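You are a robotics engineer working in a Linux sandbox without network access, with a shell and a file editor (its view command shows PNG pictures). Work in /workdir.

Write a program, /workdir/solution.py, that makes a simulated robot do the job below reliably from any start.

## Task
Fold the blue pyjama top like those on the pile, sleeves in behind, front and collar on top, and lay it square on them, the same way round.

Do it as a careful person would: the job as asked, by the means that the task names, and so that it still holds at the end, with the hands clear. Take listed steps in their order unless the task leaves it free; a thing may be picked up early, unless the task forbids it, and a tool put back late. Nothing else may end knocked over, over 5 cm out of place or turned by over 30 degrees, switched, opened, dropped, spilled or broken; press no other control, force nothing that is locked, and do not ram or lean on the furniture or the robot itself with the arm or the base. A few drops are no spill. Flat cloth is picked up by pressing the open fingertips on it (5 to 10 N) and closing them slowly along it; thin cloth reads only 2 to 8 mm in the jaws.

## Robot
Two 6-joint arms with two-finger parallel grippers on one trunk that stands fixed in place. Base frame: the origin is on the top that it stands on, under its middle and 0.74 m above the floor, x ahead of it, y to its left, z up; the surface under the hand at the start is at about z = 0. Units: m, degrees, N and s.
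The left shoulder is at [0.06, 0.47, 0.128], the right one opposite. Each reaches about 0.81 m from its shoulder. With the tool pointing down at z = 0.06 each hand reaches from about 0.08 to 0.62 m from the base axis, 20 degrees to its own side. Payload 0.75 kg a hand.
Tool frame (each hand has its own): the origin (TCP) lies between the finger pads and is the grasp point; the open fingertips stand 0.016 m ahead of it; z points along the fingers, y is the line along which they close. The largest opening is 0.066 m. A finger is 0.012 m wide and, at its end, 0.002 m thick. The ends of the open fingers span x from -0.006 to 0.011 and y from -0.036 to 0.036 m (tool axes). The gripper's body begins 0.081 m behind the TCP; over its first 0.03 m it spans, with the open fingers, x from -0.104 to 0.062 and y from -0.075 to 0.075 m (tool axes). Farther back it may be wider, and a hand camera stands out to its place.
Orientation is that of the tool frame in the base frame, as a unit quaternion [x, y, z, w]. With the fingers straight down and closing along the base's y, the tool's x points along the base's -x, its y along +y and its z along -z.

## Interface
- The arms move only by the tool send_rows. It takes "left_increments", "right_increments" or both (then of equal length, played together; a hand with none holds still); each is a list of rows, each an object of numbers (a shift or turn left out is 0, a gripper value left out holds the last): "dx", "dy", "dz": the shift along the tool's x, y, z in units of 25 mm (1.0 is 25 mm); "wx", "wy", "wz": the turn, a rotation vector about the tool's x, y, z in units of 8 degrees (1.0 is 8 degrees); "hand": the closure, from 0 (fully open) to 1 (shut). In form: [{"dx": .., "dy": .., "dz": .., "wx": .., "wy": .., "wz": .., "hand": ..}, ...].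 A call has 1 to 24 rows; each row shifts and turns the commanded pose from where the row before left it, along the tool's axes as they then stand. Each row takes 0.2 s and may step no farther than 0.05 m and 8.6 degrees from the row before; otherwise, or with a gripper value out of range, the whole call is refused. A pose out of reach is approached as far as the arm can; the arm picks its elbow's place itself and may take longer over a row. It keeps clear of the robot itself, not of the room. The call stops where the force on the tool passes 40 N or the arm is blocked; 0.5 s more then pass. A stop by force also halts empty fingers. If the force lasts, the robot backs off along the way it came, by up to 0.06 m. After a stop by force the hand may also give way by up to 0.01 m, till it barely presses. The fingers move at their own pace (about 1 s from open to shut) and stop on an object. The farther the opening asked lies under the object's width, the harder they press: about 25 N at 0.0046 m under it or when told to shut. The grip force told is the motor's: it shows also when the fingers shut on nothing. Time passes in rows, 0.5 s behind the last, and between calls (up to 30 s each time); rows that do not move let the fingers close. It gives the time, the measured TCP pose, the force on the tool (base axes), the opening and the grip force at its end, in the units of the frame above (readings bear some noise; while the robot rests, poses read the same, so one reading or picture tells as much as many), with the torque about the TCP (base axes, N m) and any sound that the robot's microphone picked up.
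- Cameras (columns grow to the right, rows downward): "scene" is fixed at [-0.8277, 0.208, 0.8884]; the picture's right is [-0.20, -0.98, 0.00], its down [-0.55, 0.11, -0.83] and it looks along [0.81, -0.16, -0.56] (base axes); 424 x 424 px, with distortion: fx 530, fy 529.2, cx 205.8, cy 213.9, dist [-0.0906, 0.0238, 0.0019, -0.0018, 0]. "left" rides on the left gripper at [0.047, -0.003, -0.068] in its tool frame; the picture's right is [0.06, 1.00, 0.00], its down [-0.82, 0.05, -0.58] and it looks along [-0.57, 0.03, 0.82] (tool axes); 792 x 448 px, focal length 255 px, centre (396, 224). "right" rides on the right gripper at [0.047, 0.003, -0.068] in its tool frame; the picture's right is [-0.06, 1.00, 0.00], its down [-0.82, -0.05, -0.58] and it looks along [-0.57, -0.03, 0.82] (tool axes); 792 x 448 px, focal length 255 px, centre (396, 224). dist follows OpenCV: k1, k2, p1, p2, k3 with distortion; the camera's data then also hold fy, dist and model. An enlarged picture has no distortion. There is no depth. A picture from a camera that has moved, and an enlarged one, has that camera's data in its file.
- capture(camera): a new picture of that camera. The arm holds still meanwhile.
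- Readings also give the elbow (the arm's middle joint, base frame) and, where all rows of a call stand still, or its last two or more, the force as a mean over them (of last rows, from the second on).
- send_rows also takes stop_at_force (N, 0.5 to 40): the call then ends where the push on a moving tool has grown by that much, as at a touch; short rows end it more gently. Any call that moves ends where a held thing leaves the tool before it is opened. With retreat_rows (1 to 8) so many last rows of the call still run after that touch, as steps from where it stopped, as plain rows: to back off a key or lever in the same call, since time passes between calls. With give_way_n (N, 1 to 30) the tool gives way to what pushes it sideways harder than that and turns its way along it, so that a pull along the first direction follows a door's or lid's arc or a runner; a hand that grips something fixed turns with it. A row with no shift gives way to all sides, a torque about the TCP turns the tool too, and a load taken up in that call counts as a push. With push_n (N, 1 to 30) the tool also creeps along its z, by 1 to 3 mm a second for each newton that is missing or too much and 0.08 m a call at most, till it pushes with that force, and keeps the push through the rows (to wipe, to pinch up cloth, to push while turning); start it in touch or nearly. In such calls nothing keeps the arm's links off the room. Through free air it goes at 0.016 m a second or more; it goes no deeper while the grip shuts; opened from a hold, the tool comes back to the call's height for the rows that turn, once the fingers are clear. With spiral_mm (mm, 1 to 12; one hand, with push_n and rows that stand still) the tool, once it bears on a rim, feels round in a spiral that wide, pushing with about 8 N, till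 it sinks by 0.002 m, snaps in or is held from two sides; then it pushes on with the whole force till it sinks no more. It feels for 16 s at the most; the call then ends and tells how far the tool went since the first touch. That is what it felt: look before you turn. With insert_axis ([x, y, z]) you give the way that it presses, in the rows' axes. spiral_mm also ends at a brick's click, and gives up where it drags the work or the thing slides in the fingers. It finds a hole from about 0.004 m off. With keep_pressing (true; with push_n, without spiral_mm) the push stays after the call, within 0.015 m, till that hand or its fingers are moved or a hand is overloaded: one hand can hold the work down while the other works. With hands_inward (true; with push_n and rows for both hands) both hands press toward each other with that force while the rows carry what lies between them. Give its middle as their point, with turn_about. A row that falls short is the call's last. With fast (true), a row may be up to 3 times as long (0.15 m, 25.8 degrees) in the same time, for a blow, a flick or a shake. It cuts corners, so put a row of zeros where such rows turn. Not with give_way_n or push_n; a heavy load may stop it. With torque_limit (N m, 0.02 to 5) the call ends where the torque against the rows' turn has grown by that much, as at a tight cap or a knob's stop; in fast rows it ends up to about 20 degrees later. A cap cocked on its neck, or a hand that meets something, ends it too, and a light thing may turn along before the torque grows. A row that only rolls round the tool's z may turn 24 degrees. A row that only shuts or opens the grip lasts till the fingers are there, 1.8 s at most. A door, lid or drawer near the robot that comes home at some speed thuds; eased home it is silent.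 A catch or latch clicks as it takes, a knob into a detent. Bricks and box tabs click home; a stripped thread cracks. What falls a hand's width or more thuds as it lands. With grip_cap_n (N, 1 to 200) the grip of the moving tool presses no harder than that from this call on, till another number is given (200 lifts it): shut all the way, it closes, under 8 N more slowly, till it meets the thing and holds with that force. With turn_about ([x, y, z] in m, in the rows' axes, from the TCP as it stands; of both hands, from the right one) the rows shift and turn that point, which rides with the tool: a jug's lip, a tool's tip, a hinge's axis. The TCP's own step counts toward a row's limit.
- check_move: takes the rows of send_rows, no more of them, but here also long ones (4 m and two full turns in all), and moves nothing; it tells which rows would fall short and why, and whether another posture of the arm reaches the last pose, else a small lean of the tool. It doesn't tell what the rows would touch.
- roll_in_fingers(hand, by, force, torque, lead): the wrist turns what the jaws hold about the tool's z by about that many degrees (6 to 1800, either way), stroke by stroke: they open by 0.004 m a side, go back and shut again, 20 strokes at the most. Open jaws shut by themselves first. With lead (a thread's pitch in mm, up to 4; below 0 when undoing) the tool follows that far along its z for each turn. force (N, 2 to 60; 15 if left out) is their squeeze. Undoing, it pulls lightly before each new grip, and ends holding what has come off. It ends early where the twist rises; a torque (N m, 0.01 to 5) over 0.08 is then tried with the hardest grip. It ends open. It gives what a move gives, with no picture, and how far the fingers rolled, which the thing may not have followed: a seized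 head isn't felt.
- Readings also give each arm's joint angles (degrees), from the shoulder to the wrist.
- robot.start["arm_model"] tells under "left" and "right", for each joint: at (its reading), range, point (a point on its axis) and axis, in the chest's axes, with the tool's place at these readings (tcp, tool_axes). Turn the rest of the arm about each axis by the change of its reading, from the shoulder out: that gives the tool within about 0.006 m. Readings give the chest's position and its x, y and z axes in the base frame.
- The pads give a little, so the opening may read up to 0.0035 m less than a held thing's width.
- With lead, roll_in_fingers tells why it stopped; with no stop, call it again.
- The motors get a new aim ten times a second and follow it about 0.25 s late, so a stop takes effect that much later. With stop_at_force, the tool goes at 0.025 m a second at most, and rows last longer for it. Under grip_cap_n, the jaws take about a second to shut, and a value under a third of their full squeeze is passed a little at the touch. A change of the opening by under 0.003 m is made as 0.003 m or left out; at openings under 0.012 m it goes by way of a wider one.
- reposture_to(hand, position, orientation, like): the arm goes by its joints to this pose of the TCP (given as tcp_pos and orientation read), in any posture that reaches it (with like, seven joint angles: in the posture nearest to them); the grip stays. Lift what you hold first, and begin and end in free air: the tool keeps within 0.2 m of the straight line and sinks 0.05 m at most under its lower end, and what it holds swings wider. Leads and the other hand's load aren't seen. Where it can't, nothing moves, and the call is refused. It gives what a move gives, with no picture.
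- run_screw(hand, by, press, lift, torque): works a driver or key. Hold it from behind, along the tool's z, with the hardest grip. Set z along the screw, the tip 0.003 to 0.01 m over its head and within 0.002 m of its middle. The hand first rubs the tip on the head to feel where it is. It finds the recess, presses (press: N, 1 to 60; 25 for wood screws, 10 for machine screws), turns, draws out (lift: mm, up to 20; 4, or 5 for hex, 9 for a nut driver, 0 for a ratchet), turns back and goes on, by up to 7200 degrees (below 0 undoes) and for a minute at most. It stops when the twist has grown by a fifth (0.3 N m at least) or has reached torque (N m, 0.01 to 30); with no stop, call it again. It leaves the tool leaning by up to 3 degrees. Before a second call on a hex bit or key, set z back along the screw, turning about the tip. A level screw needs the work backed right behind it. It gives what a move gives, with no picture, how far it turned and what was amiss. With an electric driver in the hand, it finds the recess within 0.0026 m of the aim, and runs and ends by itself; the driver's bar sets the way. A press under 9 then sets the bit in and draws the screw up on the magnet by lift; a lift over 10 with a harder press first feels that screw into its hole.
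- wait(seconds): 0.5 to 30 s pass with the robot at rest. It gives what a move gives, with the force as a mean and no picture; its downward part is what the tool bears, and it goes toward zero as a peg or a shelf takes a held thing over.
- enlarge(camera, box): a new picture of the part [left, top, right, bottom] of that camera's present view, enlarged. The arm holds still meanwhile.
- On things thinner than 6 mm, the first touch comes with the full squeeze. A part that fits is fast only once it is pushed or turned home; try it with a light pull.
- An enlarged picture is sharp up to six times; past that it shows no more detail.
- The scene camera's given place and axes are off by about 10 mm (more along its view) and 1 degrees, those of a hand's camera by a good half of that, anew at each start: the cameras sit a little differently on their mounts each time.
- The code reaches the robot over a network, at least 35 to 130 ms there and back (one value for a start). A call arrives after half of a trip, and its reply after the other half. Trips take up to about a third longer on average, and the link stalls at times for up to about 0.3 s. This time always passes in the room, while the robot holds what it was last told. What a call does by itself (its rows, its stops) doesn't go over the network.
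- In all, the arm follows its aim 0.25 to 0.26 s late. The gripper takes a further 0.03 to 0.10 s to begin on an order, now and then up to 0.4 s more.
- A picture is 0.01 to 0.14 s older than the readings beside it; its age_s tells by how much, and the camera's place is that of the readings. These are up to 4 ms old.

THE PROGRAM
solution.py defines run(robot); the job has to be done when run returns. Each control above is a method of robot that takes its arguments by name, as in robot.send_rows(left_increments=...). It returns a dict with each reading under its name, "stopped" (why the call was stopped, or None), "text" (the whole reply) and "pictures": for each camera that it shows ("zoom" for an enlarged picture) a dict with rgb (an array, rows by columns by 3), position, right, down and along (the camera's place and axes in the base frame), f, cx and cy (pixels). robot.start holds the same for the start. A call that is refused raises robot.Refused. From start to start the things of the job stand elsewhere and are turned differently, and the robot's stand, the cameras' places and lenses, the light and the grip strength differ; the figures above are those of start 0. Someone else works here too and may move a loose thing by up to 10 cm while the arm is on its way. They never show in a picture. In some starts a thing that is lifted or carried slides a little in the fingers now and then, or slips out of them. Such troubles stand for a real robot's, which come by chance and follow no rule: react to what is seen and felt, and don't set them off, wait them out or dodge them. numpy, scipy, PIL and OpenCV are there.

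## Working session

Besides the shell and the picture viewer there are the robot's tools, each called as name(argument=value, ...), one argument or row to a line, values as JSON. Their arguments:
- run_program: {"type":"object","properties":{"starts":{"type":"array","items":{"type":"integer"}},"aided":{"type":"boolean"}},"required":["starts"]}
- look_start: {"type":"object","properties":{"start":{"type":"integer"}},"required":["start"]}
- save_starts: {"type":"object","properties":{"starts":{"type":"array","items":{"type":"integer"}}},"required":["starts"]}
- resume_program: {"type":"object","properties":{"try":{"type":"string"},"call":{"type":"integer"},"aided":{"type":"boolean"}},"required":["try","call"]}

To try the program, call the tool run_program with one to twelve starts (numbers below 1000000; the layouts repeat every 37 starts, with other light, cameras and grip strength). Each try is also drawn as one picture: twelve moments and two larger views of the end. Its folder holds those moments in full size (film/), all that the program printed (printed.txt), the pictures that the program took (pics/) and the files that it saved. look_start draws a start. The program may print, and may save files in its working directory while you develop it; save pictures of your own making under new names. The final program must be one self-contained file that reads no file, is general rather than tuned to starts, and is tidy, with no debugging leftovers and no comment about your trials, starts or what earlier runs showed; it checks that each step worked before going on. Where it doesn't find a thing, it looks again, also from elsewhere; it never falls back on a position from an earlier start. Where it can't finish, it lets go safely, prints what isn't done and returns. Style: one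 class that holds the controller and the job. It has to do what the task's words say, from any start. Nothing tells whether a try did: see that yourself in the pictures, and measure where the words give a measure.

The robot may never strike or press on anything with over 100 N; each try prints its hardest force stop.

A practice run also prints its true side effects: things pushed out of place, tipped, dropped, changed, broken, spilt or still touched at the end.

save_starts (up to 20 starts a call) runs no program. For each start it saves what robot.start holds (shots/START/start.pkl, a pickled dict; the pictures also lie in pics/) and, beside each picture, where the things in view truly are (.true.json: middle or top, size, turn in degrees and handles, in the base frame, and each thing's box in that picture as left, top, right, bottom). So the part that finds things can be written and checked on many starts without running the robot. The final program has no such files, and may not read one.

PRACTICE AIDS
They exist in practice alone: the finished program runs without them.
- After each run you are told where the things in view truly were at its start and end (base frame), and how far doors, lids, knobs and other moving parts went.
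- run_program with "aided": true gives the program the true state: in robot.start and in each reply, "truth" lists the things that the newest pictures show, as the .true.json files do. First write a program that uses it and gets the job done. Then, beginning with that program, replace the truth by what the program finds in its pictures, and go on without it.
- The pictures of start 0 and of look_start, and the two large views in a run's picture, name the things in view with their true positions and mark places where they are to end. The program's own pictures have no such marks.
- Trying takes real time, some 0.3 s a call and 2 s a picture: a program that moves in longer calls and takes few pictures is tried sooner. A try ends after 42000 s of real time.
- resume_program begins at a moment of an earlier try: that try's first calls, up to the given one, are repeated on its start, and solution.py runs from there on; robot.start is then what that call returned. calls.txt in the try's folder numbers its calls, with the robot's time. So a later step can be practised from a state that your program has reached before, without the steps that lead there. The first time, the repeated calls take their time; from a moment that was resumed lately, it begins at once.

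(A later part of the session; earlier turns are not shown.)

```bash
        import os
        return int(os.getcwd().split("start")[-1]) if "start" in os.getcwd() else s.fake_number
    def draw(s, tag, mosaic, marks=(), mask=None):
        im = np.ascontiguousarray(np.clip(mosaic * 220, 0, 255).astype(np.uint8))
        cv2.imwrite(f"m{s.robot.n:03d}_{tag}.png", np.clip(mosaic * 180, 0, 255).astype(np.uint8)[..., ::-1])
        if mask is not None: cv2.drawContours(im, cv2.findContours(mask.astype("u1"), 0, 1)[0], -1, (255, 140, 0), 1)
        b = s.blue(); pt = lambda p: tuple(int(round(c)) for c in to_cell(np.array(p)))
        for k, p in enumerate(b["own_corners"] + [b["neck"]] if b else []): cv2.circle(im, pt(p), 2, (255, 0, 0) if k < 2 else (255, 255, 0), -1)
        for p in marks: cv2.circle(im, pt(p), 3, (0, 255, 0), 1)
        im[::50, ::50] = 0
        s.save(tag, im.transpose(1, 0, 2)[::-1, ::-1][30:390, 50:650])
    def survey(s, centre):
        m = super().survey(np.array(centre[:2], float)); s.draw(s.tag, m, mask=s.cloth); s.show(s.tag); s.tell(); s.keep(); s.mosaic = m; return m
    def calibrate(s):
        m = super().calibrate(); s.show("cal"); print("misses", m.round(2), "pile", s.pile, "true", s.true_pile()); return m
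    def push(s, *plan):
        h = super().push(*plan); print("push", np.array(plan), h, "expect", s.pile); return h
    def locate_pile(s, hand):
        super().locate_pile(hand); print(f"   t={s.robot.t} seen", s.pile, "pink", s.true_pile(), "green", s.true_pile("green"))
    def play(s, paths, grip=None, **options):
        P = {h: [np.array(a) for a in zip(s.aim(h), *paths.get(h, []))] for h in SIDES}
        sep = separation(P["left"], P["right"]).min(); cl = min(clearance(h, *P[h]).min() for h in paths)
        if not (sep > 0.008 and cl > 0.002): print(f"   !! #{s.robot.n + 1} separation {sep:.3f} clearance {cl:.3f}")
        return super().play(paths, grip, **options)
    def keep(s):
        pickle.dump(dict(errors=s.errors, pile=s.pile, seat=s.seat, white=s.white, brightest={h: (s.brightest[h] * 100).clip(0, 255).astype("u1") for h in SIDES}), open("cal.pkl", "wb"))
    def save(s, tag, im):
        cv2.imwrite(f"s{s.robot.n:03d}_{tag}.jpg", np.ascontiguousarray(im[..., ::-1]))
def run(robot):
    f = DevFolder(robot)
    try:
        experiment(f)
    except Exception:
        print(traceback.format_exc()); _print(traceback.format_exc()[-300:])
E
cat > src/e11.py <<'E'
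def experiment(f):
    f.calibrate(); f.side = 1 if f.pile[1] > 0 else -1; home = f.pile.copy()
    f.tag = "heap"; m = f.survey([0.3, -0.08 * f.side]); f.edge = far_edge(m); print("edge", f.edge)
    stand = np.array([min(0.26, f.edge - 0.12), 0.205 * f.side, 90 + 90 * f.side])
    while f.pile_room()(stand) < 0.025: stand[1] += 0.02 * f.side
    f.locate_pile(SIDES[f.side < 0])
    print("stand", stand); print("OUT", f.slide_pile(stand, 0.022), pose_miss(f.true_pile(), stand)); f.show("out")
    print("BACK", f.slide_pile(home, 0.022), pose_miss(f.true_pile(), home)); f.show("back")
E
./build.sh e11 && cat > tools/t11.py <<'E'
import sys,os,time; sys.path.insert(0,'/workdir/tools')
from fake import *; from tr import truth
import cv2
os.makedirs('/tmp/w',exist_ok=True); os.chdir('/tmp/w')
table=None; rnd=np.random.default_rng(1)
for k in [int(a) for a in sys.argv[1:]] or range(37):
    r=Fake(k); f=sol.DevFolder(r); L=[]; sol.print=lambda *a,**k:L.append(' '.join(map(str,a))); f.fake_number=k; f.push_table=table; T=truth(k)
    f.pile=np.r_[T['pink']['centre'][:2],T['pink']['yaw']]; f.side=1 if f.pile[1]>0 else -1; home=f.pile.copy()
    f.edge=min(.56,max(.37,f.pile[0]+.17)) if f.side>0 else .56
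    m=np.zeros(sol.MAP_SHAPE,'u1'); cv2.fillConvexPoly(m,cv2.convexHull(sol.to_cell(np.array(T['blue']['corners']+T['blue']['own_corners'])).astype('i4')),1); f.cloth=sol.grown(m,8)
    f.travel({h:f.home(h) for h in sol.SIDES})
    def loc(h): f.pile=f.pile+rnd.normal(0,1,3)*[.007,.007,3]
    f.locate_pile=loc
    stand=np.array([min(0.26,f.edge-0.12),0.205*f.side,90+90*f.side]); t0=time.time()
    if f.pile_room()(stand)<0.025: f.cloth=np.roll(f.cloth,-f.side*100,0); blocked=True
    else: blocked=False
    try:
        a=f.slide_pile(stand,.022); n1=sum('push' in l for l in L); f.cloth[:]=False; b=f.slide_pile(home,.022); n2=sum('push' in l for l in L)-n1
        print(k,'blocked'*blocked,a,n1,b,n2,'t',round(r.st['t']),'cpu',round(time.time()-t0),[l for l in L if '!!' in l][:2],sorted(r.warn)[:1])
    except sol.GiveUp as e: print(k,repr(e),L[-2:])
    table=f.push_table
E
sed -i 's/if q is None or (q < sol.JOINT_MIN - 2).any() or (q > sol.JOINT_MAX + 2).any()/if np.isnan(q).any() or (q < sol.JOINT_MIN - 8).any() or (q > sol.JOINT_MAX + 5).any()/' tools/fake.py; time python3 tools/t11.py
```

```text
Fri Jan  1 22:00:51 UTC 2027Traceback (most recent call last):
  File "/workdir/tools/t11.py", line 18, in <module>
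    a=f.slide_pile(stand,.022); n1=sum('push' in l for l in L); f.cloth[:]=False; b=f.slide_pile(home,.022); n2=sum('push' in l for l in L)-n1
  File "/workdir/tools/sol.py", line 885, in slide_pile
    self.locate_pile(self.push(*plan))
                     ~~~~~~~~~^^^^^^^
  File "/workdir/tools/sol.py", line 949, in push
    h = super().push(*plan); print("push", np.array(plan), h, "expect", s.pile); return h
  File "/workdir/tools/sol.py", line 861, in push
    before, after = (at(tip - back * direction(tip[2]), tip[2]) for tip, back in ((tips[0], 0.035), (tips[-1], 0.02)))
    ^^^^^^^^^^^^^
  File "/workdir/tools/sol.py", line 861, in <genexpr>
    before, after = (at(tip - back * direction(tip[2]), tip[2]) for tip, back in ((tips[0], 0.035), (tips[-1], 0.02)))
                        ~~~~^~~~~~~~~~~~~~~~~~~~~~~~~~
ValueError: operands could not be broadcast together with shapes (3,) (2,) 

real	0m5.553s
user	0m5.167s
sys	0m0.507s
```

```bash
cd /workdir && ls src tools old && cat build.sh && cat src/a_head.py
```

```text
old:
src_run013

src:
a_head.py
b_ctrl.py
c1_push.py
dev.py
e10.py
e11.py
e4.py
e5.py
e6.py
e7.py
e8.py
e9.py

tools:
cal.py
cal2.py
cal3.py
cal4.py
caldata.pkl
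devlib.py
dl.py
e1.py
e2.py
e3.py
fake.py
fitbody.py
kin.py
mont.py
pk.py
sol.py
t11.py
t6.py
t7.py
t8.py
t_tips.py
tab.py
tr.py
#!/bin/bash
# build.sh EXPERIMENT : development build
cd /workdir; cat src/a_head.py src/b_ctrl.py src/c[0-9]_*.py src/dev.py src/$1.py > solution.py; cp solution.py tools/sol.py; python3 -m py_compile solution.py && date
"""Fold the blue pyjama top and lay it on the pile."""
import itertools

import cv2
import numpy as np
from scipy import ndimage
from scipy.optimize import least_squares
from scipy.spatial.transform import Rotation

SIDES = ("left", "right")
SIGN = {"left": 1, "right": -1}
OTHER = {"left": "right", "right": "left"}
UP = np.array([0.0, 0.0, 1.0])

# The arm: shoulder, links, joint limits, and the fingers in the tool frame.
SHOULDER = {hand: np.array([0.06, 0.47 * SIGN[hand], 0.128]) for hand in SIDES}
UPPER_ARM, FOREARM, HAND = np.array([0.06, 0.0, 0.3]), 0.3, 0.2
JOINT_MIN = np.array([-165.0, -96.0, 28.0, -115.0, 12.0, -162.0])
JOINT_MAX = np.array([165.0, 64.0, 168.0, 115.0, 117.0, 162.0])
FLANGE_TO_TOOL = np.array([[0.0, 0.0, 1.0], [0.0, 1.0, 0.0], [-1.0, 0.0, 0.0]])
FINGER_TIPS = np.array([[0.0063, -0.0347, 0.02], [0.0063, 0.0347, 0.02]])
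TIP = 0.016

# The hand as balls (x, y, z in the tool frame, radius), and what stands round it (radius, height).
HAND_BALLS = np.array(
    [[x, side * y, z, radius] for side in (1, -1) for x, y, z, radius in (
        (0.004, 0.039, -0.002, 0.008), (-0.003, 0.049, -0.046, 0.011), (-0.007, 0.07, -0.088, 0.012),
        (-0.098, 0.015, -0.113, 0.014), (0.0, 0.04, -0.105, 0.018))]
    + [[0.053, 0, -0.086, 0.009], [0, 0, -0.03, 0.01], [-0.055, 0, -0.12, 0.015], [0, 0, -0.159, 0.041],
       [0, 0, -0.203, 0.028]])
BALL_RADII = np.r_[HAND_BALLS[:, 3], np.full(6, 0.04)]
ARM_BASE, POST_FOOT = (0.117, 0.096), (0.055, 0.072)
WORK_DEPTH = 0.56

# The pile: half its side and its height. Pushed this far off its middle, it slides along these curves (1/m).
HALF, PILE_TOP = 0.102, 0.05
PUSH_OFFSETS, PUSH_CURVES = np.array([-0.054, -0.04, 0.0, 0.04, 0.054]), np.array([-6.5, -3.5, 0.0, 3.5, 6.5])
PUSH_LEVEL = 0.01
PUSH_STYLES = [(hand, style) for style in ((30, 0), (30, 180), (18, 0), (18, 180)) for hand in SIDES]

# The print on a folded top: x across it, y toward the collar, z above the table.
STARS = np.array([[-0.0094, -0.0209, 0.0492], [0.0398, -0.0552, 0.0513], [-0.0565, -0.0582, 0.0493],
                  [-0.0616, -0.0008, 0.0421], [0.0437, 0.0009, 0.0421]])

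# The map of the table: its columns run along x and its rows along y.
CELL, MAP_CORNER, MAP_SHAPE = 0.002, np.array([-0.2, -0.7]), (700, 450)
MAP = np.stack(np.meshgrid(np.arange(MAP_SHAPE[1]), np.arange(MAP_SHAPE[0])), -1) * CELL + MAP_CORNER

# Spread of the joints' zero errors (degrees) and of the camera's seat (mm, degrees).
ERROR_SPREAD = np.array([1.5, 1.0, 1.2, 2.5, 2.5, 2.5, 4.0, 4.0, 4.0, 0.6, 0.6, 0.6])


class GiveUp(Exception):
    """A step cannot be done."""


def unit(v):
    v = np.asarray(v, float)
    return v / np.linalg.norm(v)


def angle_of(x, y):
    return np.degrees(np.arctan2(y, x))


def heading(v):
    return angle_of(v[..., 0], v[..., 1])


def direction(angle):
    return np.stack([np.cos(np.radians(angle)), np.sin(np.radians(angle))], -1)


def wrap(angle):
    return (angle + 180.0) % 360.0 - 180.0


def at(xy, z):
    """Points of the plane, given a third value."""
    return np.stack(np.broadcast_arrays(xy[..., 0], xy[..., 1], z), -1)


def rot(axis, angle):
    """Rotation by so many degrees about axis 0, 1 or 2."""
    c, s = np.cos(np.radians(angle)), np.sin(np.radians(angle))
    i, j = (axis + 1) % 3, (axis + 2) % 3
    m = np.zeros(np.shape(angle) + (3, 3))
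    m[..., axis, axis], m[..., i, i], m[..., i, j], m[..., j, i], m[..., j, j] = 1.0, c, -s, s, c
    return m


def tool(yaw, lean=0.0, roll=0.0):
    """Fingers down, leaning toward the heading yaw and closing across it, then rolled."""
    return rot(2, yaw) @ rot(1, 180.0 - lean) @ rot(2, -roll)


def touching(xy, axes, z=0.0):
    """The pose at which the fingertips stand on the level z at xy."""
    drop = -TIP * axes[..., 2, 2] + np.maximum(0.006 * axes[..., 2, 0], -0.011 * axes[..., 2, 0])
    return at(xy - TIP * axes[..., :2, 2], z + drop), axes


def forward(hand, q):
    """TCP position and tool axes for six joint angles."""
    s = -SIGN[hand]
    upper = rot(2, s * q[..., 0]) @ rot(1, q[..., 1])
    fore = upper @ rot(1, q[..., 2] - 90.0)
    flange = fore @ rot(0, s * q[..., 3]) @ rot(1, q[..., 4]) @ rot(0, s * q[..., 5])
    return SHOULDER[hand] + upper @ UPPER_ARM + FOREARM * fore[..., 0] + HAND * flange[..., 0], flange @ FLANGE_TO_TOOL


def inverse(hand, p, axes):
    """Elbow-up joint angles for TCP poses; not a number beyond the arm's length."""
    s, upper = -SIGN[hand], np.linalg.norm(UPPER_ARM)
    wrist = p - HAND * axes[..., 2] - SHOULDER[hand]
    out, span = np.hypot(wrist[..., 0], wrist[..., 1]), np.linalg.norm(wrist, axis=-1)
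    span = np.where((span > 0.06) & (span < upper + FOREARM), span, np.nan)
    rise = np.arctan2(wrist[..., 2], out) + np.arccos((upper ** 2 + span ** 2 - FOREARM ** 2) / (2 * upper * span))
    shoulder = 90.0 - np.degrees(rise + np.arctan2(UPPER_ARM[0], UPPER_ARM[2]))
    dip = -angle_of(out - upper * np.cos(rise), wrist[..., 2] - upper * np.sin(rise))
    m = np.swapaxes(rot(2, heading(wrist)) @ rot(1, dip), -1, -2) @ axes @ FLANGE_TO_TOOL.T
    return np.stack([s * heading(wrist), shoulder, dip - shoulder + 90.0, s * angle_of(-m[..., 2, 0], m[..., 1, 0]),
                     np.degrees(np.arccos(np.clip(m[..., 0, 0], -1, 1))), s * angle_of(m[..., 0, 2], m[..., 0, 1])], -1)


def arm_balls(hand, p, axes):
    """Centres of the balls that cover hand and forearm, and the upper arm's direction."""
    q = inverse(hand, p, axes)
    upper = rot(2, -SIGN[hand] * q[..., 0]) @ rot(1, q[..., 1])
    wrist, elbow = (p - HAND * axes[..., 2])[..., None, :], (SHOULDER[hand] + upper @ UPPER_ARM)[..., None, :]
    centres = [p[..., None, :] + HAND_BALLS[:, :3] @ np.swapaxes(axes, -1, -2),
               wrist + np.linspace(0, 1, 7)[1:, None] * (elbow - wrist)]
    return np.concatenate(centres, -2), upper[..., 2]


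def clearance(hand, p, axes):
    """Room between the arm and its own base, its upper arm and the post."""
    centres, upper = arm_balls(hand, p, axes)

    def from_drum(xy, radius, height):
        return np.maximum(np.linalg.norm(centres[..., :2] - xy, axis=-1) - radius, centres[..., 2] - height)

    offset = centres - SHOULDER[hand]
    along = np.clip((offset * upper[..., None, :]).sum(-1), 0.0, 0.3)[..., None] * upper[..., None, :]
    own = np.minimum(from_drum(SHOULDER[hand][:2], *ARM_BASE), np.linalg.norm(offset - along, axis=-1) - 0.057)
    own[..., len(HAND_BALLS):] = np.inf
    pole = np.hypot(centres[..., 0] - 0.033 + 0.34 * centres[..., 2], centres[..., 1]) - 0.023
    return (np.minimum(np.minimum(own, pole), from_drum(0.0, *POST_FOOT)) - BALL_RADII).min(-1)


def separation(left, right):
    """Room between the two arms in these poses."""
    a, b = arm_balls("left", *left)[0], arm_balls("right", *right)[0]
    gaps = np.linalg.norm(a[..., :, None, :] - b[..., None, :, :], axis=-1) - BALL_RADII[:, None] - BALL_RADII
    return gaps.min((-1, -2))


def reaches(hand, p, axes, room=0.012):
    """Whether the arm takes these poses with its joints off their limits and with room to spare."""
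    q = inverse(hand, p, axes)
    front = (arm_balls(hand, p, axes)[0][..., 0] + BALL_RADII).max(-1)
    return ((q > JOINT_MIN) & (q < JOINT_MAX)).all(-1) & (clearance(hand, p, axes) > room) & (front < WORK_DEPTH)


def pushed(pile, side, curve, length):
    """A pile's pose (x, y, yaw) after a push along an arc, and the pose of the fingertips behind it."""
    turn = np.degrees(curve * length)
    start = pile[..., 2] + 90.0 * side
    centre = pile[..., :2] + (length * np.sinc(turn / 360))[..., None] * direction(start + turn / 2)
    aside = np.interp(curve, PUSH_CURVES, PUSH_OFFSETS)[..., None]
    tips = centre - HALF * direction(start + turn) + aside * direction(start + turn - 90)
    return at(centre, pile[..., 2] + turn), at(tips, start + turn)


def pushing_pose(tips, style, z=PUSH_LEVEL):
    return touching(tips[..., :2], tool(tips[..., 2], *style), z)


def pose_miss(pile, goal):
    """How far piles are from a pose, with 4 degrees counted as a centimetre."""
    return np.hypot(np.linalg.norm(pile[..., :2] - goal[:2], axis=-1), wrap(pile[..., 2] - goal[2]) / 400)


def project(view, points):
    """Pixels and depths of points of the base frame."""
    v = (np.asarray(points) - view["origin"]) @ view["axes"]
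    return view["centre"] + view["f"] * v[..., :2] / np.maximum(v[..., 2:], 1e-3), v[..., 2]


def on_plane(view, pixels, z=0.0):
    """Where the rays of pixels meet the level z."""
    xy = (np.asarray(pixels, float) - view["centre"]) / view["f"]
    rays = np.concatenate([xy, np.ones_like(xy[..., :1])], -1) @ view["axes"].T
    return view["origin"] + rays * (z - view["origin"][2]) / np.minimum(rays[..., 2:], -1e-3)


def fit_rigid(model, seen):
    """Turn (degrees) and shift that lay model points on seen points, in the plane."""
    a, b = model - model.mean(0), seen - seen.mean(0)
    angle = angle_of((a * b).sum(), (a[:, 0] * b[:, 1] - a[:, 1] * b[:, 0]).sum())
    return angle, seen.mean(0) - rot(2, angle)[:2, :2] @ model.mean(0)


def largest_blob(mask):
    labels, count = ndimage.label(mask, np.ones((3, 3)))
    return labels == 1 + np.argmax(np.bincount(labels.ravel())[1:]) if count else mask


def disc(radius):
    return cv2.getStructuringElement(cv2.MORPH_ELLIPSE, (2 * radius + 1, 2 * radius + 1))


def opened(mask, radius):
    return cv2.morphologyEx(mask.astype(np.uint8), cv2.MORPH_OPEN, disc(radius)) > 0


def closed(mask, radius):
    return cv2.morphologyEx(mask.astype(np.uint8), cv2.MORPH_CLOSE, disc(radius)) > 0


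def grown(mask, radius):
    return cv2.dilate(mask.astype(np.uint8), disc(radius)) > 0


def colours(view):
    """The picture's channels, smoothed and scaled so that the table is white."""
    rgb = cv2.GaussianBlur(view["rgb"].astype(np.float32), (0, 0), 0.9) / view["white"]
    return rgb[..., 0], rgb[..., 1], rgb[..., 2]


def solid(mask):
    """A mask of cloth on the map with its specks dropped and its print filled in."""
    return ndimage.binary_fill_holes(closed(opened(mask, 1), 9))


def pink_mask(channels):
    r, g, b = channels
    return opened((r + 0.02 > 1.17 * (g + 0.02)) & (b > 0.97 * g) & (r < 2.3 * g) & (r > 0.12), 1)


def blue_mask(rgb):
    """The blue cloth in a picture whose colours are scaled so that the table is white."""
    r, g, b = np.moveaxis(cv2.GaussianBlur(rgb, (0, 0), 0.7), -1, 0)
    return (b - r > 0.055 + 0.14 * b) & (g - r > 0.33 * (b - r)) & (b > g)


def green_mask(rgb):
    r, g, b = np.moveaxis(cv2.GaussianBlur(rgb, (0, 0), 0.7), -1, 0)
    return opened((g > 1.15 * r + 0.01) & (g > 1.08 * b + 0.01), 1)


def print_blobs(view, cloth):
    """Middles and areas of the light patches that the cloth's mask encloses."""
    red = colours(view)[0] + colours(view)[1]
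    labels, count = ndimage.label(ndimage.binary_fill_holes(cloth) & ~cloth)
    blobs = []
    for index in range(1, count + 1):
        hole = labels == index
        if hole.sum() < 6:
            continue
        near = grown(hole, 2)
        ground, light = np.median(red[grown(hole, 4) & ~near]), np.percentile(red[hole], 90)
        if light > 1.15 * ground and np.percentile(red[near], 3) > 0.6 * ground:
            weight = np.clip(((red - ground) / (light - ground) - 0.2) / 0.6, 0, 1) * near
            blobs.append((*ndimage.center_of_mass(weight)[::-1], weight.sum()))
    return np.array(sorted(blobs, key=lambda blob: -blob[2])[:8]).reshape(-1, 3)


def match_stars(view, cloth, z):
    """Which stars of the print show at which pixels, or None."""
    blobs = print_blobs(view, cloth)
    if len(blobs) < 4:
        return None
    seen, model, best = on_plane(view, blobs[:, :2], z)[:, :2], STARS[:, :2], None
    for big, other, star in itertools.product(range(2), range(len(seen)), range(1, 5)):
        if other == big:
            continue
        got = complex(*(seen[other] - seen[big])) / complex(*(model[star] - model[0]))
        if not 0.7 < abs(got) < 1.4:
            continue
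        laid = (model - model[0]) @ np.array([[got.real, got.imag], [-got.imag, got.real]]) + seen[big]
        gaps = np.linalg.norm(laid[:, None] - seen[None], axis=2)
        cost = np.minimum(gaps.min(1), 0.018).sum() + 0.02 * big
        stars = np.flatnonzero(gaps.min(1) < 0.018)
        if len(stars) >= 4 and (best is None or cost < best[0]):
            best = (cost, stars, blobs[gaps.argmin(1)[stars], :2])
    return best and best[1:]


def finger_tips(brightest):
    """Pixels of the open fingers' upper corners, from each pixel's greatest brightness so far."""
    labels, _ = ndimage.label(opened(brightest[:300] < 0.55, 1))
    tips = []
    for side, column in ((1, 190), (-1, 600)):
        rows, cols = np.nonzero(labels == np.bincount(labels[200:260, column], minlength=2)[1:].argmax() + 1)
        if not len(rows):
            return None
        corner = np.argmax(side * cols - 1.5 * rows)
        tips.append([cols[corner], rows[corner]])
    tips = np.array(tips, float)
    return tips if (np.abs(tips - [[303, 175], [489, 175]]) < 45).all() else None


def to_cell(xy):
    """Column and row in the map of the table."""
    return (np.asarray(xy)[..., :2] - MAP_CORNER) / CELL


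def on_map(image, xy):
    """The values of a map at spots of the table."""
    column, row = np.moveaxis(np.rint(to_cell(xy)).astype(int), -1, 0)
    return image[row.clip(0, MAP_SHAPE[0] - 1), column.clip(0, MAP_SHAPE[1] - 1)]


def far_edge(mosaic):
    """The x at which the table ends, or as far as the hands may go."""
    logs = np.log(cv2.GaussianBlur(mosaic, (0, 0), 1.0) + 0.02)
    logs[ndimage.minimum_filter(mosaic.min(2), 5) < 0.25] = np.nan
    features = np.dstack([logs[..., 0] - logs[..., 2], 0.4 * logs[..., 1]])[np.abs(MAP[:, 0, 1]) < 0.4]
    step = np.linalg.norm(features[:, 6:] - features[:, :-6], axis=2)
    share = ndimage.maximum_filter1d(step > 0.045, 9, axis=1).sum(0) / np.isfinite(step).sum(0).clip(150)
    edges = MAP[0, 3:-3, 0][(share > 0.7) & (MAP[0, 3:-3, 0] > 0.3)]
    return min(edges[0] + 0.008, WORK_DEPTH) if len(edges) else WORK_DEPTH


def fit_square(inside, shown, expected):
    """The pose (x, y, yaw) of a square of the pile's size that best covers a mask of the map."""
    evidence = np.where(shown, np.where(inside, 1, -1), 0).astype(np.float32)
    near = np.linalg.norm(MAP - expected[:2], axis=2) < 0.16
    offsets = np.stack(np.meshgrid(*[np.arange(-80, 81)] * 2), -1) * CELL
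    offers = []
    for yaw in expected[2] + np.arange(-44, 45, 2):
        beyond = np.abs(offsets @ rot(2, yaw)[:2, :2]).max(-1) - HALF
        score = near * cv2.filter2D(evidence, -1, np.clip(0.5 - beyond / 0.03, 0, 1).astype(np.float32))
        offers.append((score.max() * (CELL / HALF / 2) ** 2, *MAP[np.unravel_index(score.argmax(), MAP_SHAPE)], yaw))
    return np.array(max(offers)[1:]) if max(offers)[0] > 0.55 else None
```

```bash
cd /workdir && cat src/b_ctrl.py
```

```text
class Folder:
    """The arms' controller and the folding job."""

    def __init__(self, robot):
        self.robot = robot
        self.state = robot.start
        self.errors = {hand: np.zeros(12) for hand in SIDES}
        self.command = {hand: self.read_pose(hand) for hand in SIDES}
        self.seat = {}
        for hand in SIDES:
            p, axes = self.command[hand]
            picture = robot.start["pictures"][hand]
            self.seat[hand] = (axes.T @ (picture["position"] - p), axes.T @ self.camera_axes(picture))
        self.white = {hand: None for hand in SIDES}
        self.brightest = {hand: np.zeros((448, 792), np.float32) for hand in SIDES}
        self.pile = None  # x, y and yaw of the pile as last seen
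        self.pile_home = None  # where the pile belongs, while it stands elsewhere
        self.side = 1  # the sign of y on the pile's side of the table
        self.edge = WORK_DEPTH  # x of the table's far edge
        self.cloth = np.zeros(MAP_SHAPE, bool)  # the cells that the blue top covered at the last look
        self.push_table = None

    # ------------------------------------------------------------------- poses

    def read_pose(self, hand):
        return (np.array(self.state[hand + "_tcp_pos"], float),
                Rotation.from_quat(self.state[hand + "_orientation"]).as_matrix())

    def true_joints(self, hand, pose):
        q = inverse(hand, *pose)
        if np.isnan(q).any():
            q = np.array(self.state[hand + "_joint angles"])[[0, 1, 3, 4, 5, 6]]
        return q + self.errors[hand][:6]

    def pose(self, hand):
        """Where the hand truly is."""
        return forward(hand, self.true_joints(hand, self.read_pose(hand)))

    def aim(self, hand):
        """Where the hand is told to be, in true terms."""
        return forward(hand, self.true_joints(hand, self.command[hand]))

    def gap(self, hand):
        return self.state[hand + "_finger_gap"]

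    @staticmethod
    def cheapest(hand, p, axes, cost):
        """Of many poses, the one of least cost that the arm reaches."""
        p, axes = np.broadcast_to(p, axes.shape[:-1]).reshape(-1, 3), axes.reshape(-1, 3, 3)
        cost = np.where(reaches(hand, p, axes), np.ravel(cost), np.inf)
        if not np.isfinite(cost).any():
            raise GiveUp(f"the {hand} hand cannot reach {p[0].round(2)}")
        return p[cost.argmin()], axes[cost.argmin()]

    def nearest(self, hand, p, axes):
        """The pose, leant over as little as the arm demands."""
        tilt, swing = np.meshgrid(np.arange(0, 112, 2.0), np.arange(-180, 180, 30.0))
        toward = rot(2, heading(p - SHOULDER[hand]) + swing)
        turned = toward @ rot(1, -tilt) @ np.swapaxes(toward, -1, -2) @ axes
        return self.cheapest(hand, p, turned, tilt * (1 + 0.3 * np.abs(np.sin(np.radians(swing)))))

    def facing(self, hand, p, lean=0.0):
        """A pose in the arm's own plane that leans outward by about lean."""
        return self.nearest(hand, np.asarray(p, float), tool(heading(p - SHOULDER[hand]), lean))

    def home(self, hand):
        return self.facing(hand, [0.30, 0.36 * SIGN[hand], 0.32])

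    def aside(self, hand):
        return self.facing(hand, [0.33, 0.52 * SIGN[hand], 0.36], 20)

    def lifted(self, hands, height):
        return {hand: self.nearest(hand, self.aim(hand)[0] + height * UP, self.aim(hand)[1]) for hand in hands}

    def pinch_pose(self, hand, xy, along, lean, play):
        """A pose on xy that leans along a heading and closes across it, give or take play degrees."""
        yaw, tilt, roll = np.meshgrid(np.arange(-play, play + 1, 10.0), np.arange(-40, 41, 5.0), [0, 180])
        p, axes = touching(xy, tool(along + yaw, tilt, roll))
        cost = np.abs(tilt - lean) + 0.5 * np.abs(yaw) + 0.15 * np.abs(inverse(hand, p, axes)[..., 5])
        return self.cheapest(hand, p, axes, np.where(reaches(hand, p + 0.07 * UP, axes), cost, np.inf))

    def pair(self, place, along):
        """Poses place(hand, axes) for both hands, leaning along a heading as little as they can."""
        lean = np.arange(-115, 116, 2.5)
        poses, cost = {}, {}
        for hand in SIDES:
            p, axes = place(hand, tool(along, lean))
            fit = reaches(hand, p, axes) & ((arm_balls(hand, p, axes)[0][..., 2] - BALL_RADII).min(-1) > p[:, 2] - 0.03)
            poses[hand], cost[hand] = (p[fit], axes[fit]), lean[fit] ** 2
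        room = separation([part[:, None] for part in poses["left"]], poses["right"])
        total = np.where(room > 0.02, cost["left"][:, None] + cost["right"], np.inf)
        if not np.isfinite(total).any():
            raise GiveUp("the hands cannot reach there together")
        chosen = np.unravel_index(total.argmin(), total.shape)
        return {hand: (poses[hand][0][index], poses[hand][1][index]) for hand, index in zip(SIDES, chosen)}

    # ------------------------------------------------------------------ motion

    def play(self, paths, grip=None, **options):
        """Send each hand through its true poses, one a row. Tells whether it got there."""
        rows = {hand: [forward(hand, inverse(hand, *pose) - self.errors[hand][:6]) for pose in path]
                for hand, path in paths.items()}
        if any(np.isnan(p).any() for hand in rows for p, _ in rows[hand]):
            raise GiveUp("a hand's way leaves its reach")
        count = len(next(iter(rows.values())))
        closure = [None] * count if grip is None else np.broadcast_to(grip, count)
        for first in range(0, count, 24):
            increments = {hand + "_increments": [self.row(hand, pose, shut) for pose, shut in
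                                                 zip(rows[hand][first:first + 24], closure[first:])] for hand in rows}
            self.state = self.robot.send_rows(**increments, **options)
            if not self.follow(paths):
                return False
        return True

    def row(self, hand, pose, closure):
        p, axes = self.command[hand]
        shift = axes.T @ (pose[0] - p) / 0.025
        turn = Rotation.from_matrix(axes.T @ pose[1]).as_rotvec(degrees=True) / 8
        self.command[hand] = pose
        row = dict(zip(("dx", "dy", "dz", "wx", "wy", "wz"), map(float, (*shift, *turn))))
        return row if closure is None else dict(row, hand=float(closure))

    def follow(self, hands):
        """Take over the measured pose as the command where the robot has done so."""
        astray = any(np.linalg.norm(self.read_pose(hand)[0] - self.command[hand][0]) > 0.045 for hand in hands)
        if self.state["stopped"] or astray or "measured one" in self.state["text"]:
            for hand in hands:
                self.command[hand] = self.read_pose(hand)
            return False
        return True

    @staticmethod
    def swinging(hand, start, end):
        """A curve (from 0..1 to poses) on which the joints turn evenly."""
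        qa, qb = inverse(hand, *start), inverse(hand, *end)
        return lambda t: forward(hand, qa + t[:, None] * (qb - qa))

    def straight(self, hand, start, end):
        """A curve on which the TCP keeps to a line."""
        spin = Rotation.from_matrix(start[1].T @ end[1]).as_rotvec()

        def curve(t):
            axes = start[1] @ Rotation.from_rotvec(t[:, None] * spin).as_matrix()
            if np.linalg.norm(spin) > np.radians(75):
                axes = self.swinging(hand, start, end)(t)[1]
            return start[0] + t[:, None] * (end[0] - start[0]), axes
        return curve

    def route(self, goals, shape, step, turn):
        """Rows through successive goals ({hand: pose}), none longer than step and turn."""
        now = {hand: self.aim(hand) for hand in SIDES if any(hand in goal for goal in goals)}
        paths = {hand: [] for hand in now}
        fine = np.linspace(0, 1, 25)
        for goal in goals:
            curves = {hand: shape(hand, now[hand], goal.get(hand, now[hand])) for hand in now}
            effort = np.full(len(fine) - 1, 1e-9)
            for p, axes in (curve(fine) for curve in curves.values()):
                angle = np.degrees(Rotation.from_matrix(np.swapaxes(axes[:-1], 1, 2) @ axes[1:]).magnitude())
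                effort = np.max([effort, np.linalg.norm(np.diff(p, axis=0), axis=1) / step, angle / turn], axis=0)
            total = np.r_[0, np.cumsum(effort)]
            times = np.interp(np.linspace(0, total[-1], int(np.ceil(total[-1])) + 1)[1:], total, fine)
            for hand in now:
                paths[hand] += zip(*curves[hand](times))
                now[hand] = paths[hand][-1]
        return paths

    def move(self, *goals, step=0.04, grip=None):
        return self.play(self.route(goals, self.straight, step, 7.5), grip)

    def is_free(self, paths):
        """Whether ways keep off the robot, off each other and above the things on the table."""
        poses = {hand: [np.array(part) for part in zip(self.aim(hand), *paths.get(hand, []))] for hand in SIDES}
        rooms = [separation(poses["left"], poses["right"]) - 0.03]
        for hand in paths:
            centres = arm_balls(hand, *poses[hand])[0]
            rooms += [clearance(hand, *poses[hand]) - 0.012, (centres[..., 2] - BALL_RADII).min(-1) - 0.125,
                      WORK_DEPTH - (centres[..., 0] + BALL_RADII).max(-1)]
        return all(room.min() > min(0, room[0], room[-1]) - 0.008 for room in rooms) and rooms[0][-1] > -0.02

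    def travel(self, goal, grip=None):
        """Go quickly through free air: at once, one hand after the other, or by way of home."""
        for _ in range(3):
            singles = [{hand: pose} for hand, pose in goal.items()]
            homes = {hand: self.home(hand) for hand in SIDES}
            for stages, shape in itertools.product(([goal], singles, singles[::-1], [homes, goal]),
                                                   (self.swinging, self.straight)):
                paths = self.route(stages, shape, 0.08, 17.0)
                if self.is_free(paths):
                    break
            else:
                paths = self.route([homes, goal], self.swinging, 0.08, 17.0)
            if self.play({hand: path + path[-1:] for hand, path in paths.items()}, grip, fast=True):
                return
        raise GiveUp("the arms are blocked")

    def hold_still(self, hands, closure, **options):
        return self.play({hand: [self.aim(hand)] * len(closure) for hand in hands}, closure, **options)

    def press(self, hands, closure, force):
        """Push the fingertips down while the jaws take the given closures."""
        before = {hand: self.command[hand] for hand in hands}
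        if self.hold_still(hands, closure, push_n=force):
            for hand, (p, axes) in before.items():
                self.command[hand] = (p + axes[:, 2] * ((self.read_pose(hand)[0] - p) @ axes[:, 2] + 0.008), axes)

    def holding(self):
        return all(self.gap(hand) > 0.0012 for hand in SIDES)

    def pinch(self, poses, opening, force=6.0):
        """Come down on the poses from above, press, and gather the cloth. Tells whether both hands hold some."""
        start = 1 - opening / 0.066
        self.travel({hand: self.nearest(hand, p + 0.1 * UP, axes) for hand, (p, axes) in poses.items()}, start)
        self.move(*[{hand: (p + z * UP, axes) for hand, (p, axes) in poses.items()} for z in (0.02, 0.002)], step=0.03)
        self.press(SIDES, np.r_[np.full(4, start), np.linspace(start, 1, 2 + int(opening / 0.025))[1:]], force)
        if any(self.gap(hand) > 0.012 for hand in SIDES):
            self.hold_still(SIDES, [1.0, 1.0])
        return self.holding()

    def release(self, opening, rise=0.09):
        self.hold_still(SIDES, np.full(2, 1 - opening / 0.066))
        self.move(self.lifted(SIDES, rise))

    # ----------------------------------------------------------------- cameras

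    @staticmethod
    def camera_axes(picture):
        return Rotation.from_matrix(np.c_[picture["right"], picture["down"], picture["along"]]).as_matrix()

    def camera(self, hand, q, errors):
        """True place and axes of a hand's camera for joint readings q."""
        p, axes = forward(hand, q + errors[:6])
        place, turn = self.seat[hand]
        return p + axes @ (place + errors[6:9] / 1000), axes @ turn @ Rotation.from_rotvec(errors[9:], True).as_matrix()

    def look(self, hand, box=None):
        """A picture of a hand's camera, whole or a box enlarged, with the camera's true pose."""
        if box is None:
            picture = self.robot.capture(camera=hand)["pictures"][hand]
        else:
            picture = self.robot.enlarge(camera=hand, box=box)["pictures"]["zoom"]
        axes = self.camera_axes(picture) @ self.seat[hand][1].T
        q = self.true_joints(hand, (picture["position"] - axes @ self.seat[hand][0], axes)) - self.errors[hand][:6]
        view = dict(hand=hand, q=q, rgb=picture["rgb"], f=picture["f"],
                    centre=np.array([picture["cx"], picture["cy"]]) - 0.5)
        view["origin"], view["axes"] = self.camera(hand, q, self.errors[hand])
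        view["white"] = self.table_colour(view)
        return view

    def settle_at(self, poses):
        self.travel(poses, 0.0)
        self.state = self.robot.wait(seconds=0.5)

    def table_colour(self, view):
        """The bare table's colour in a picture; its last known colour if too little of it shows."""
        rows, cols = np.mgrid[2:view["rgb"].shape[0]:4, 2:view["rgb"].shape[1]:4]
        spots = on_plane(view, np.stack([cols, rows], -1))
        rgb = view["rgb"][rows, cols].astype(np.float32) + 1
        known = self.white[view["hand"]]
        tint = rgb / (1.0 if known is None else known / known.max())
        grey = tint.max(-1) < (1.35 if known is None else 1.15) * tint.min(-1)
        grey &= (np.abs(spots[..., 0] - 0.18) < 0.18) & (np.abs(spots[..., 1]) < 0.6)
        grey &= rgb.mean(-1) > 0.5 * np.percentile(rgb.mean(-1), 90)
        if grey.sum() > 500:
            self.white[view["hand"]] = np.median(rgb[grey], axis=0)
        elif known is None:
            return np.percentile(rgb, 85, axis=(0, 1)).astype(np.float32)
        return self.white[view["hand"]]

    @staticmethod
    def box_around(pixels, margin):
        """The smallest box of the picture's shape that holds the pixels."""
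        low, high = np.min(pixels, 0) - margin, np.max(pixels, 0) + margin
        size = np.array([792, 448]) * np.clip(((high - low) / [792, 448]).max(), 0.2, 1.0)
        corner = np.clip((low + high - size) / 2, 0, [792, 448] - size)
        return [int(round(v)) for v in (*corner, *(corner + size))]

    def poses_that_show(self, hand, place, radius):
        """Joint angles, drawn at random, at which the camera sees a disc on the table clear of the fingers."""
        random = np.random.default_rng(0)
        p = random.uniform([0.12, -0.1, 0.16], [0.44, 0.62, 0.42], (30000, 3)) * [1, SIGN[hand], 1]
        axes = tool(heading(p - SHOULDER[hand]) + random.uniform(-60, 60, len(p)), random.uniform(-35, 45, len(p)),
                    random.uniform(-120, 120, len(p)))
        rim = place + at(radius * direction(np.arange(0, 360, 90)), 0.0)
        seen = (rim - (p + axes @ self.seat[hand][0])[:, None]) @ axes @ self.seat[hand][1]
        u, v = np.moveaxis(seen[..., :2] / np.maximum(seen[..., 2:], 1e-3), -1, 0)
        shows = ((np.abs(u) < 1.2) & (v > -0.82) & ((v < -0.25) | (np.abs(u) < 0.4 + 0.3 * v)) & (v < 0.6)).all(-1)
        p, axes = p[shows], axes[shows]
        q = inverse(hand, p, axes)
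        easy = (q[:, 4] > 20) & (np.abs(q[:, 3]) < 60) & (np.abs(q[:, 5]) < 130) & ((p - HAND * axes[..., 2])[:, 0] > 0.15)
        return q[easy & reaches(hand, p, axes, 0.04)]

    # ------------------------------------------------------------- calibration

    def sight_pile(self, hand):
        """Picture the pile. Gives its rough place and, if they show, its stars' pixels."""
        view = self.look(hand)
        self.brightest[hand] = np.maximum(self.brightest[hand], sum(colours(view)) / 3)
        pink = largest_blob(closed(pink_mask(colours(view)), 2))
        if pink.sum() < 250:
            return None, None
        pixels = np.argwhere(pink)[:, ::-1]
        place = on_plane(view, pixels, 0.045).mean(0)
        view = self.look(hand, self.box_around(pixels, 8))
        match = match_stars(view, largest_blob(pink_mask(colours(view))), 0.048)
        if match is None:
            return place, None
        return place, dict(view, rgb=None, stars=match[0], pixels=match[1])

    def find_pile(self):
        """Search the table with both cameras for the pile."""
        for x, y, yaw in ((0.30, 0.34, -10), (0.20, 0.25, -20), (0.40, 0.45, 0), (0.32, 0.15, -60)):
            self.travel({hand: (np.array([x, y * SIGN[hand], 0.33]), tool(yaw * SIGN[hand], -2)) for hand in SIDES}, 0)
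            places = [self.sight_pile(hand)[0] for hand in SIDES]
            places = [place for place in places if place is not None]
            if places:
                return max(places, key=lambda place: abs(place[1]))
        raise GiveUp("no pile is in sight")

    @staticmethod
    def star_points(pile):
        return STARS @ rot(2, pile[2]).T + [pile[0], pile[1], 0.0]

    def star_rays(self, hand, q, errors, points):
        origin, axes = self.camera(hand, q, errors)
        v = (points - origin) @ axes
        return v[:, :2] / v[:, 2:]

    def telling_poses(self, hand, place, count):
        """Poses that show the pile and together tell most about the arm's errors."""
        points = self.star_points([place[0], place[1], 0.0])
        offers = []
        for q in self.poses_that_show(hand, place, 0.1)[:120]:
            base = self.star_rays(hand, q, np.zeros(12), points)
            slope = [self.star_rays(hand, q, 0.01 * e * ERROR_SPREAD, points) - base for e in np.eye(12)]
            slope += [self.star_rays(hand, q, np.zeros(12), points + 0.001 * e) - base for e in np.eye(3)[:2]]
            slope = np.array(slope).reshape(14, -1) / 0.01 / 0.003
            offers.append((q, slope @ slope.T))
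        chosen, knowledge = [], np.eye(14)
        while offers and len(chosen) < count:
            q, gain = offers.pop(int(np.argmax([np.linalg.slogdet(knowledge + gain)[1] for _, gain in offers])))
            chosen.append(q)
            knowledge = knowledge + gain
        ordered = [inverse(hand, *self.aim(hand))]
        while chosen:
            ordered.append(chosen.pop(int(np.argmin([np.abs(q - ordered[-1]).max() for q in chosen]))))
        return [forward(hand, q) for q in ordered[1:]]

    def fit_errors(self, sights):
        """Fit both arms' errors and the pile's pose to the sights. Gives each sight's miss in degrees."""
        first = sights[0]
        tips = {hand: finger_tips(self.brightest[hand]) for hand in SIDES}
        yaw, shift = fit_rigid(STARS[first["stars"], :2], on_plane(first, first["pixels"], 0.048)[:, :2])

        def misses(x):
            points = self.star_points(x[24:])
            return [self.star_rays(s["hand"], s["q"], x[12 * SIDES.index(s["hand"]):][:12], points[s["stars"]])
                    - (s["pixels"] - s["centre"]) / s["f"] for s in sights]

        def residuals(x):
            parts = [miss.ravel() / 0.003 for miss in misses(x)] + [x[:24] / np.tile(ERROR_SPREAD, 2)]
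            for hand, errors in zip(SIDES, x[:24].reshape(2, 12)):
                if tips[hand] is not None:
                    place, turn = self.seat[hand]
                    v = (FINGER_TIPS - place - errors[6:9] / 1000) @ turn
                    v = v @ Rotation.from_rotvec(errors[9:], True).as_matrix()
                    seen = (tips[hand] - [395.5, 223.5]) / 255.3
                    parts.append((v[:, :2] / v[:, 2:] - seen).ravel() / 0.006)
            return np.concatenate(parts)

        x = np.r_[np.zeros(24), shift, yaw]
        for loss in ("linear", "soft_l1"):
            x = least_squares(residuals, x, loss=loss, f_scale=2.0, x_scale="jac", max_nfev=30).x
        self.errors = dict(zip(SIDES, x[:24].reshape(2, 12)))
        self.pile = x[24:]
        return np.array([np.degrees(np.abs(miss).mean()) for miss in misses(x)])

    def gather_sights(self):
        """Look at the print on the pile from many poses of each arm."""
        place, sights = self.find_pile(), []
        for hand in sorted(SIDES, key=lambda hand: -SIGN[hand] * place[1]):
            self.travel({OTHER[hand]: self.aside(OTHER[hand]), hand: self.home(hand)})
            for pose in self.telling_poses(hand, place, 8):
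                self.settle_at({hand: pose})
                sights += filter(None, self.sight_pile(hand)[1:])
            if sights:
                self.fit_errors(sights)
                place = at(self.pile, 0.045)
        return sights

    def calibrate(self):
        """Learn where hands, cameras and the pile truly are."""
        for _ in range(3):
            self.errors = {hand: np.zeros(12) for hand in SIDES}
            sights = self.gather_sights()
            if len(sights) >= 8:
                misses = self.fit_errors(sights)
                good = [sight for sight, miss in zip(sights, misses) if miss < 0.3]
                if len(good) >= len(sights) - 2 and all(sum(s["hand"] == hand for s in good) >= 4 for hand in SIDES):
                    return self.fit_errors(good)
        raise GiveUp("the cameras cannot be calibrated on the pile")

    # ------------------------------------------------------ the table from above

    def from_above(self, view, z):
        """A picture laid onto the map of the table: its colours, and where it shows anything."""
        pixels, depth = project(view, at(MAP, z))
        pixels = pixels.astype(np.float32)
        rgb = cv2.remap(view["rgb"].astype(np.float32) / view["white"], pixels, None, cv2.INTER_LINEAR)
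        free = (~grown(self.brightest[view["hand"]] < 0.55, 4)).astype(np.uint8)
        shown = cv2.remap(free, pixels, None, cv2.INTER_NEAREST) > 0
        return rgb, shown & (depth > 0.05) & (pixels > 1).all(-1) & (pixels < [790, 446]).all(-1)

    def overlook(self, hand, spot):
        """A pose whose camera sees a band along x through the spot, clear of the fingers."""
        tilt, height, back = np.meshgrid(np.arange(-4, 56, 4), np.arange(0.32, 0.53, 0.03), [0.0, 0.04, 0.08, 0.12])
        axes = tool(-90 * SIGN[hand], tilt)
        ray = axes @ rot(1, -8) @ UP
        p = at(spot + back[..., None] * unit([0.28, 0.25 * SIGN[hand]] - spot), 0.0)
        p = p + ray * (height / ray[..., 2])[..., None] - axes @ self.seat[hand][0]
        return self.cheapest(hand, p, axes, np.abs(tilt) - 120 * height + 500 * back)

    def survey(self, centre):
        """The table from above around a spot, each cell from its steepest view. Notes where the blue top lies."""
        steepest, mosaic = np.zeros(MAP_SHAPE), np.zeros(MAP_SHAPE + (3,), np.float32)
        bare = np.zeros(MAP_SHAPE, bool)
        for inner in SIDES:
            offsets = {hand: SIGN[hand] * (0.08 if hand == inner else 0.31) for hand in SIDES}
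            self.settle_at({hand: self.overlook(hand, centre + np.array([0.0, offsets[hand]])) for hand in SIDES})
            for hand in SIDES:
                view = self.look(hand)
                rgb, shown = self.from_above(view, 0.004)
                steep = shown * view["origin"][2] / np.linalg.norm(MAP - view["origin"][:2], axis=2).clip(0.05)
                steep[grown(opened((rgb.max(2) < 0.3) & ~blue_mask(rgb), 4), 3)] *= 0.01
                mosaic[steep > steepest] = rgb[steep > steepest]
                steepest = np.maximum(steepest, steep)
                bare |= (steep > 1.2) & (rgb.min(2) > 0.4) & ~grown(solid(blue_mask(rgb) | ~shown), 2)
        self.cloth = largest_blob(opened(solid(blue_mask(mosaic)) & ~bare, 2))
        return mosaic
```

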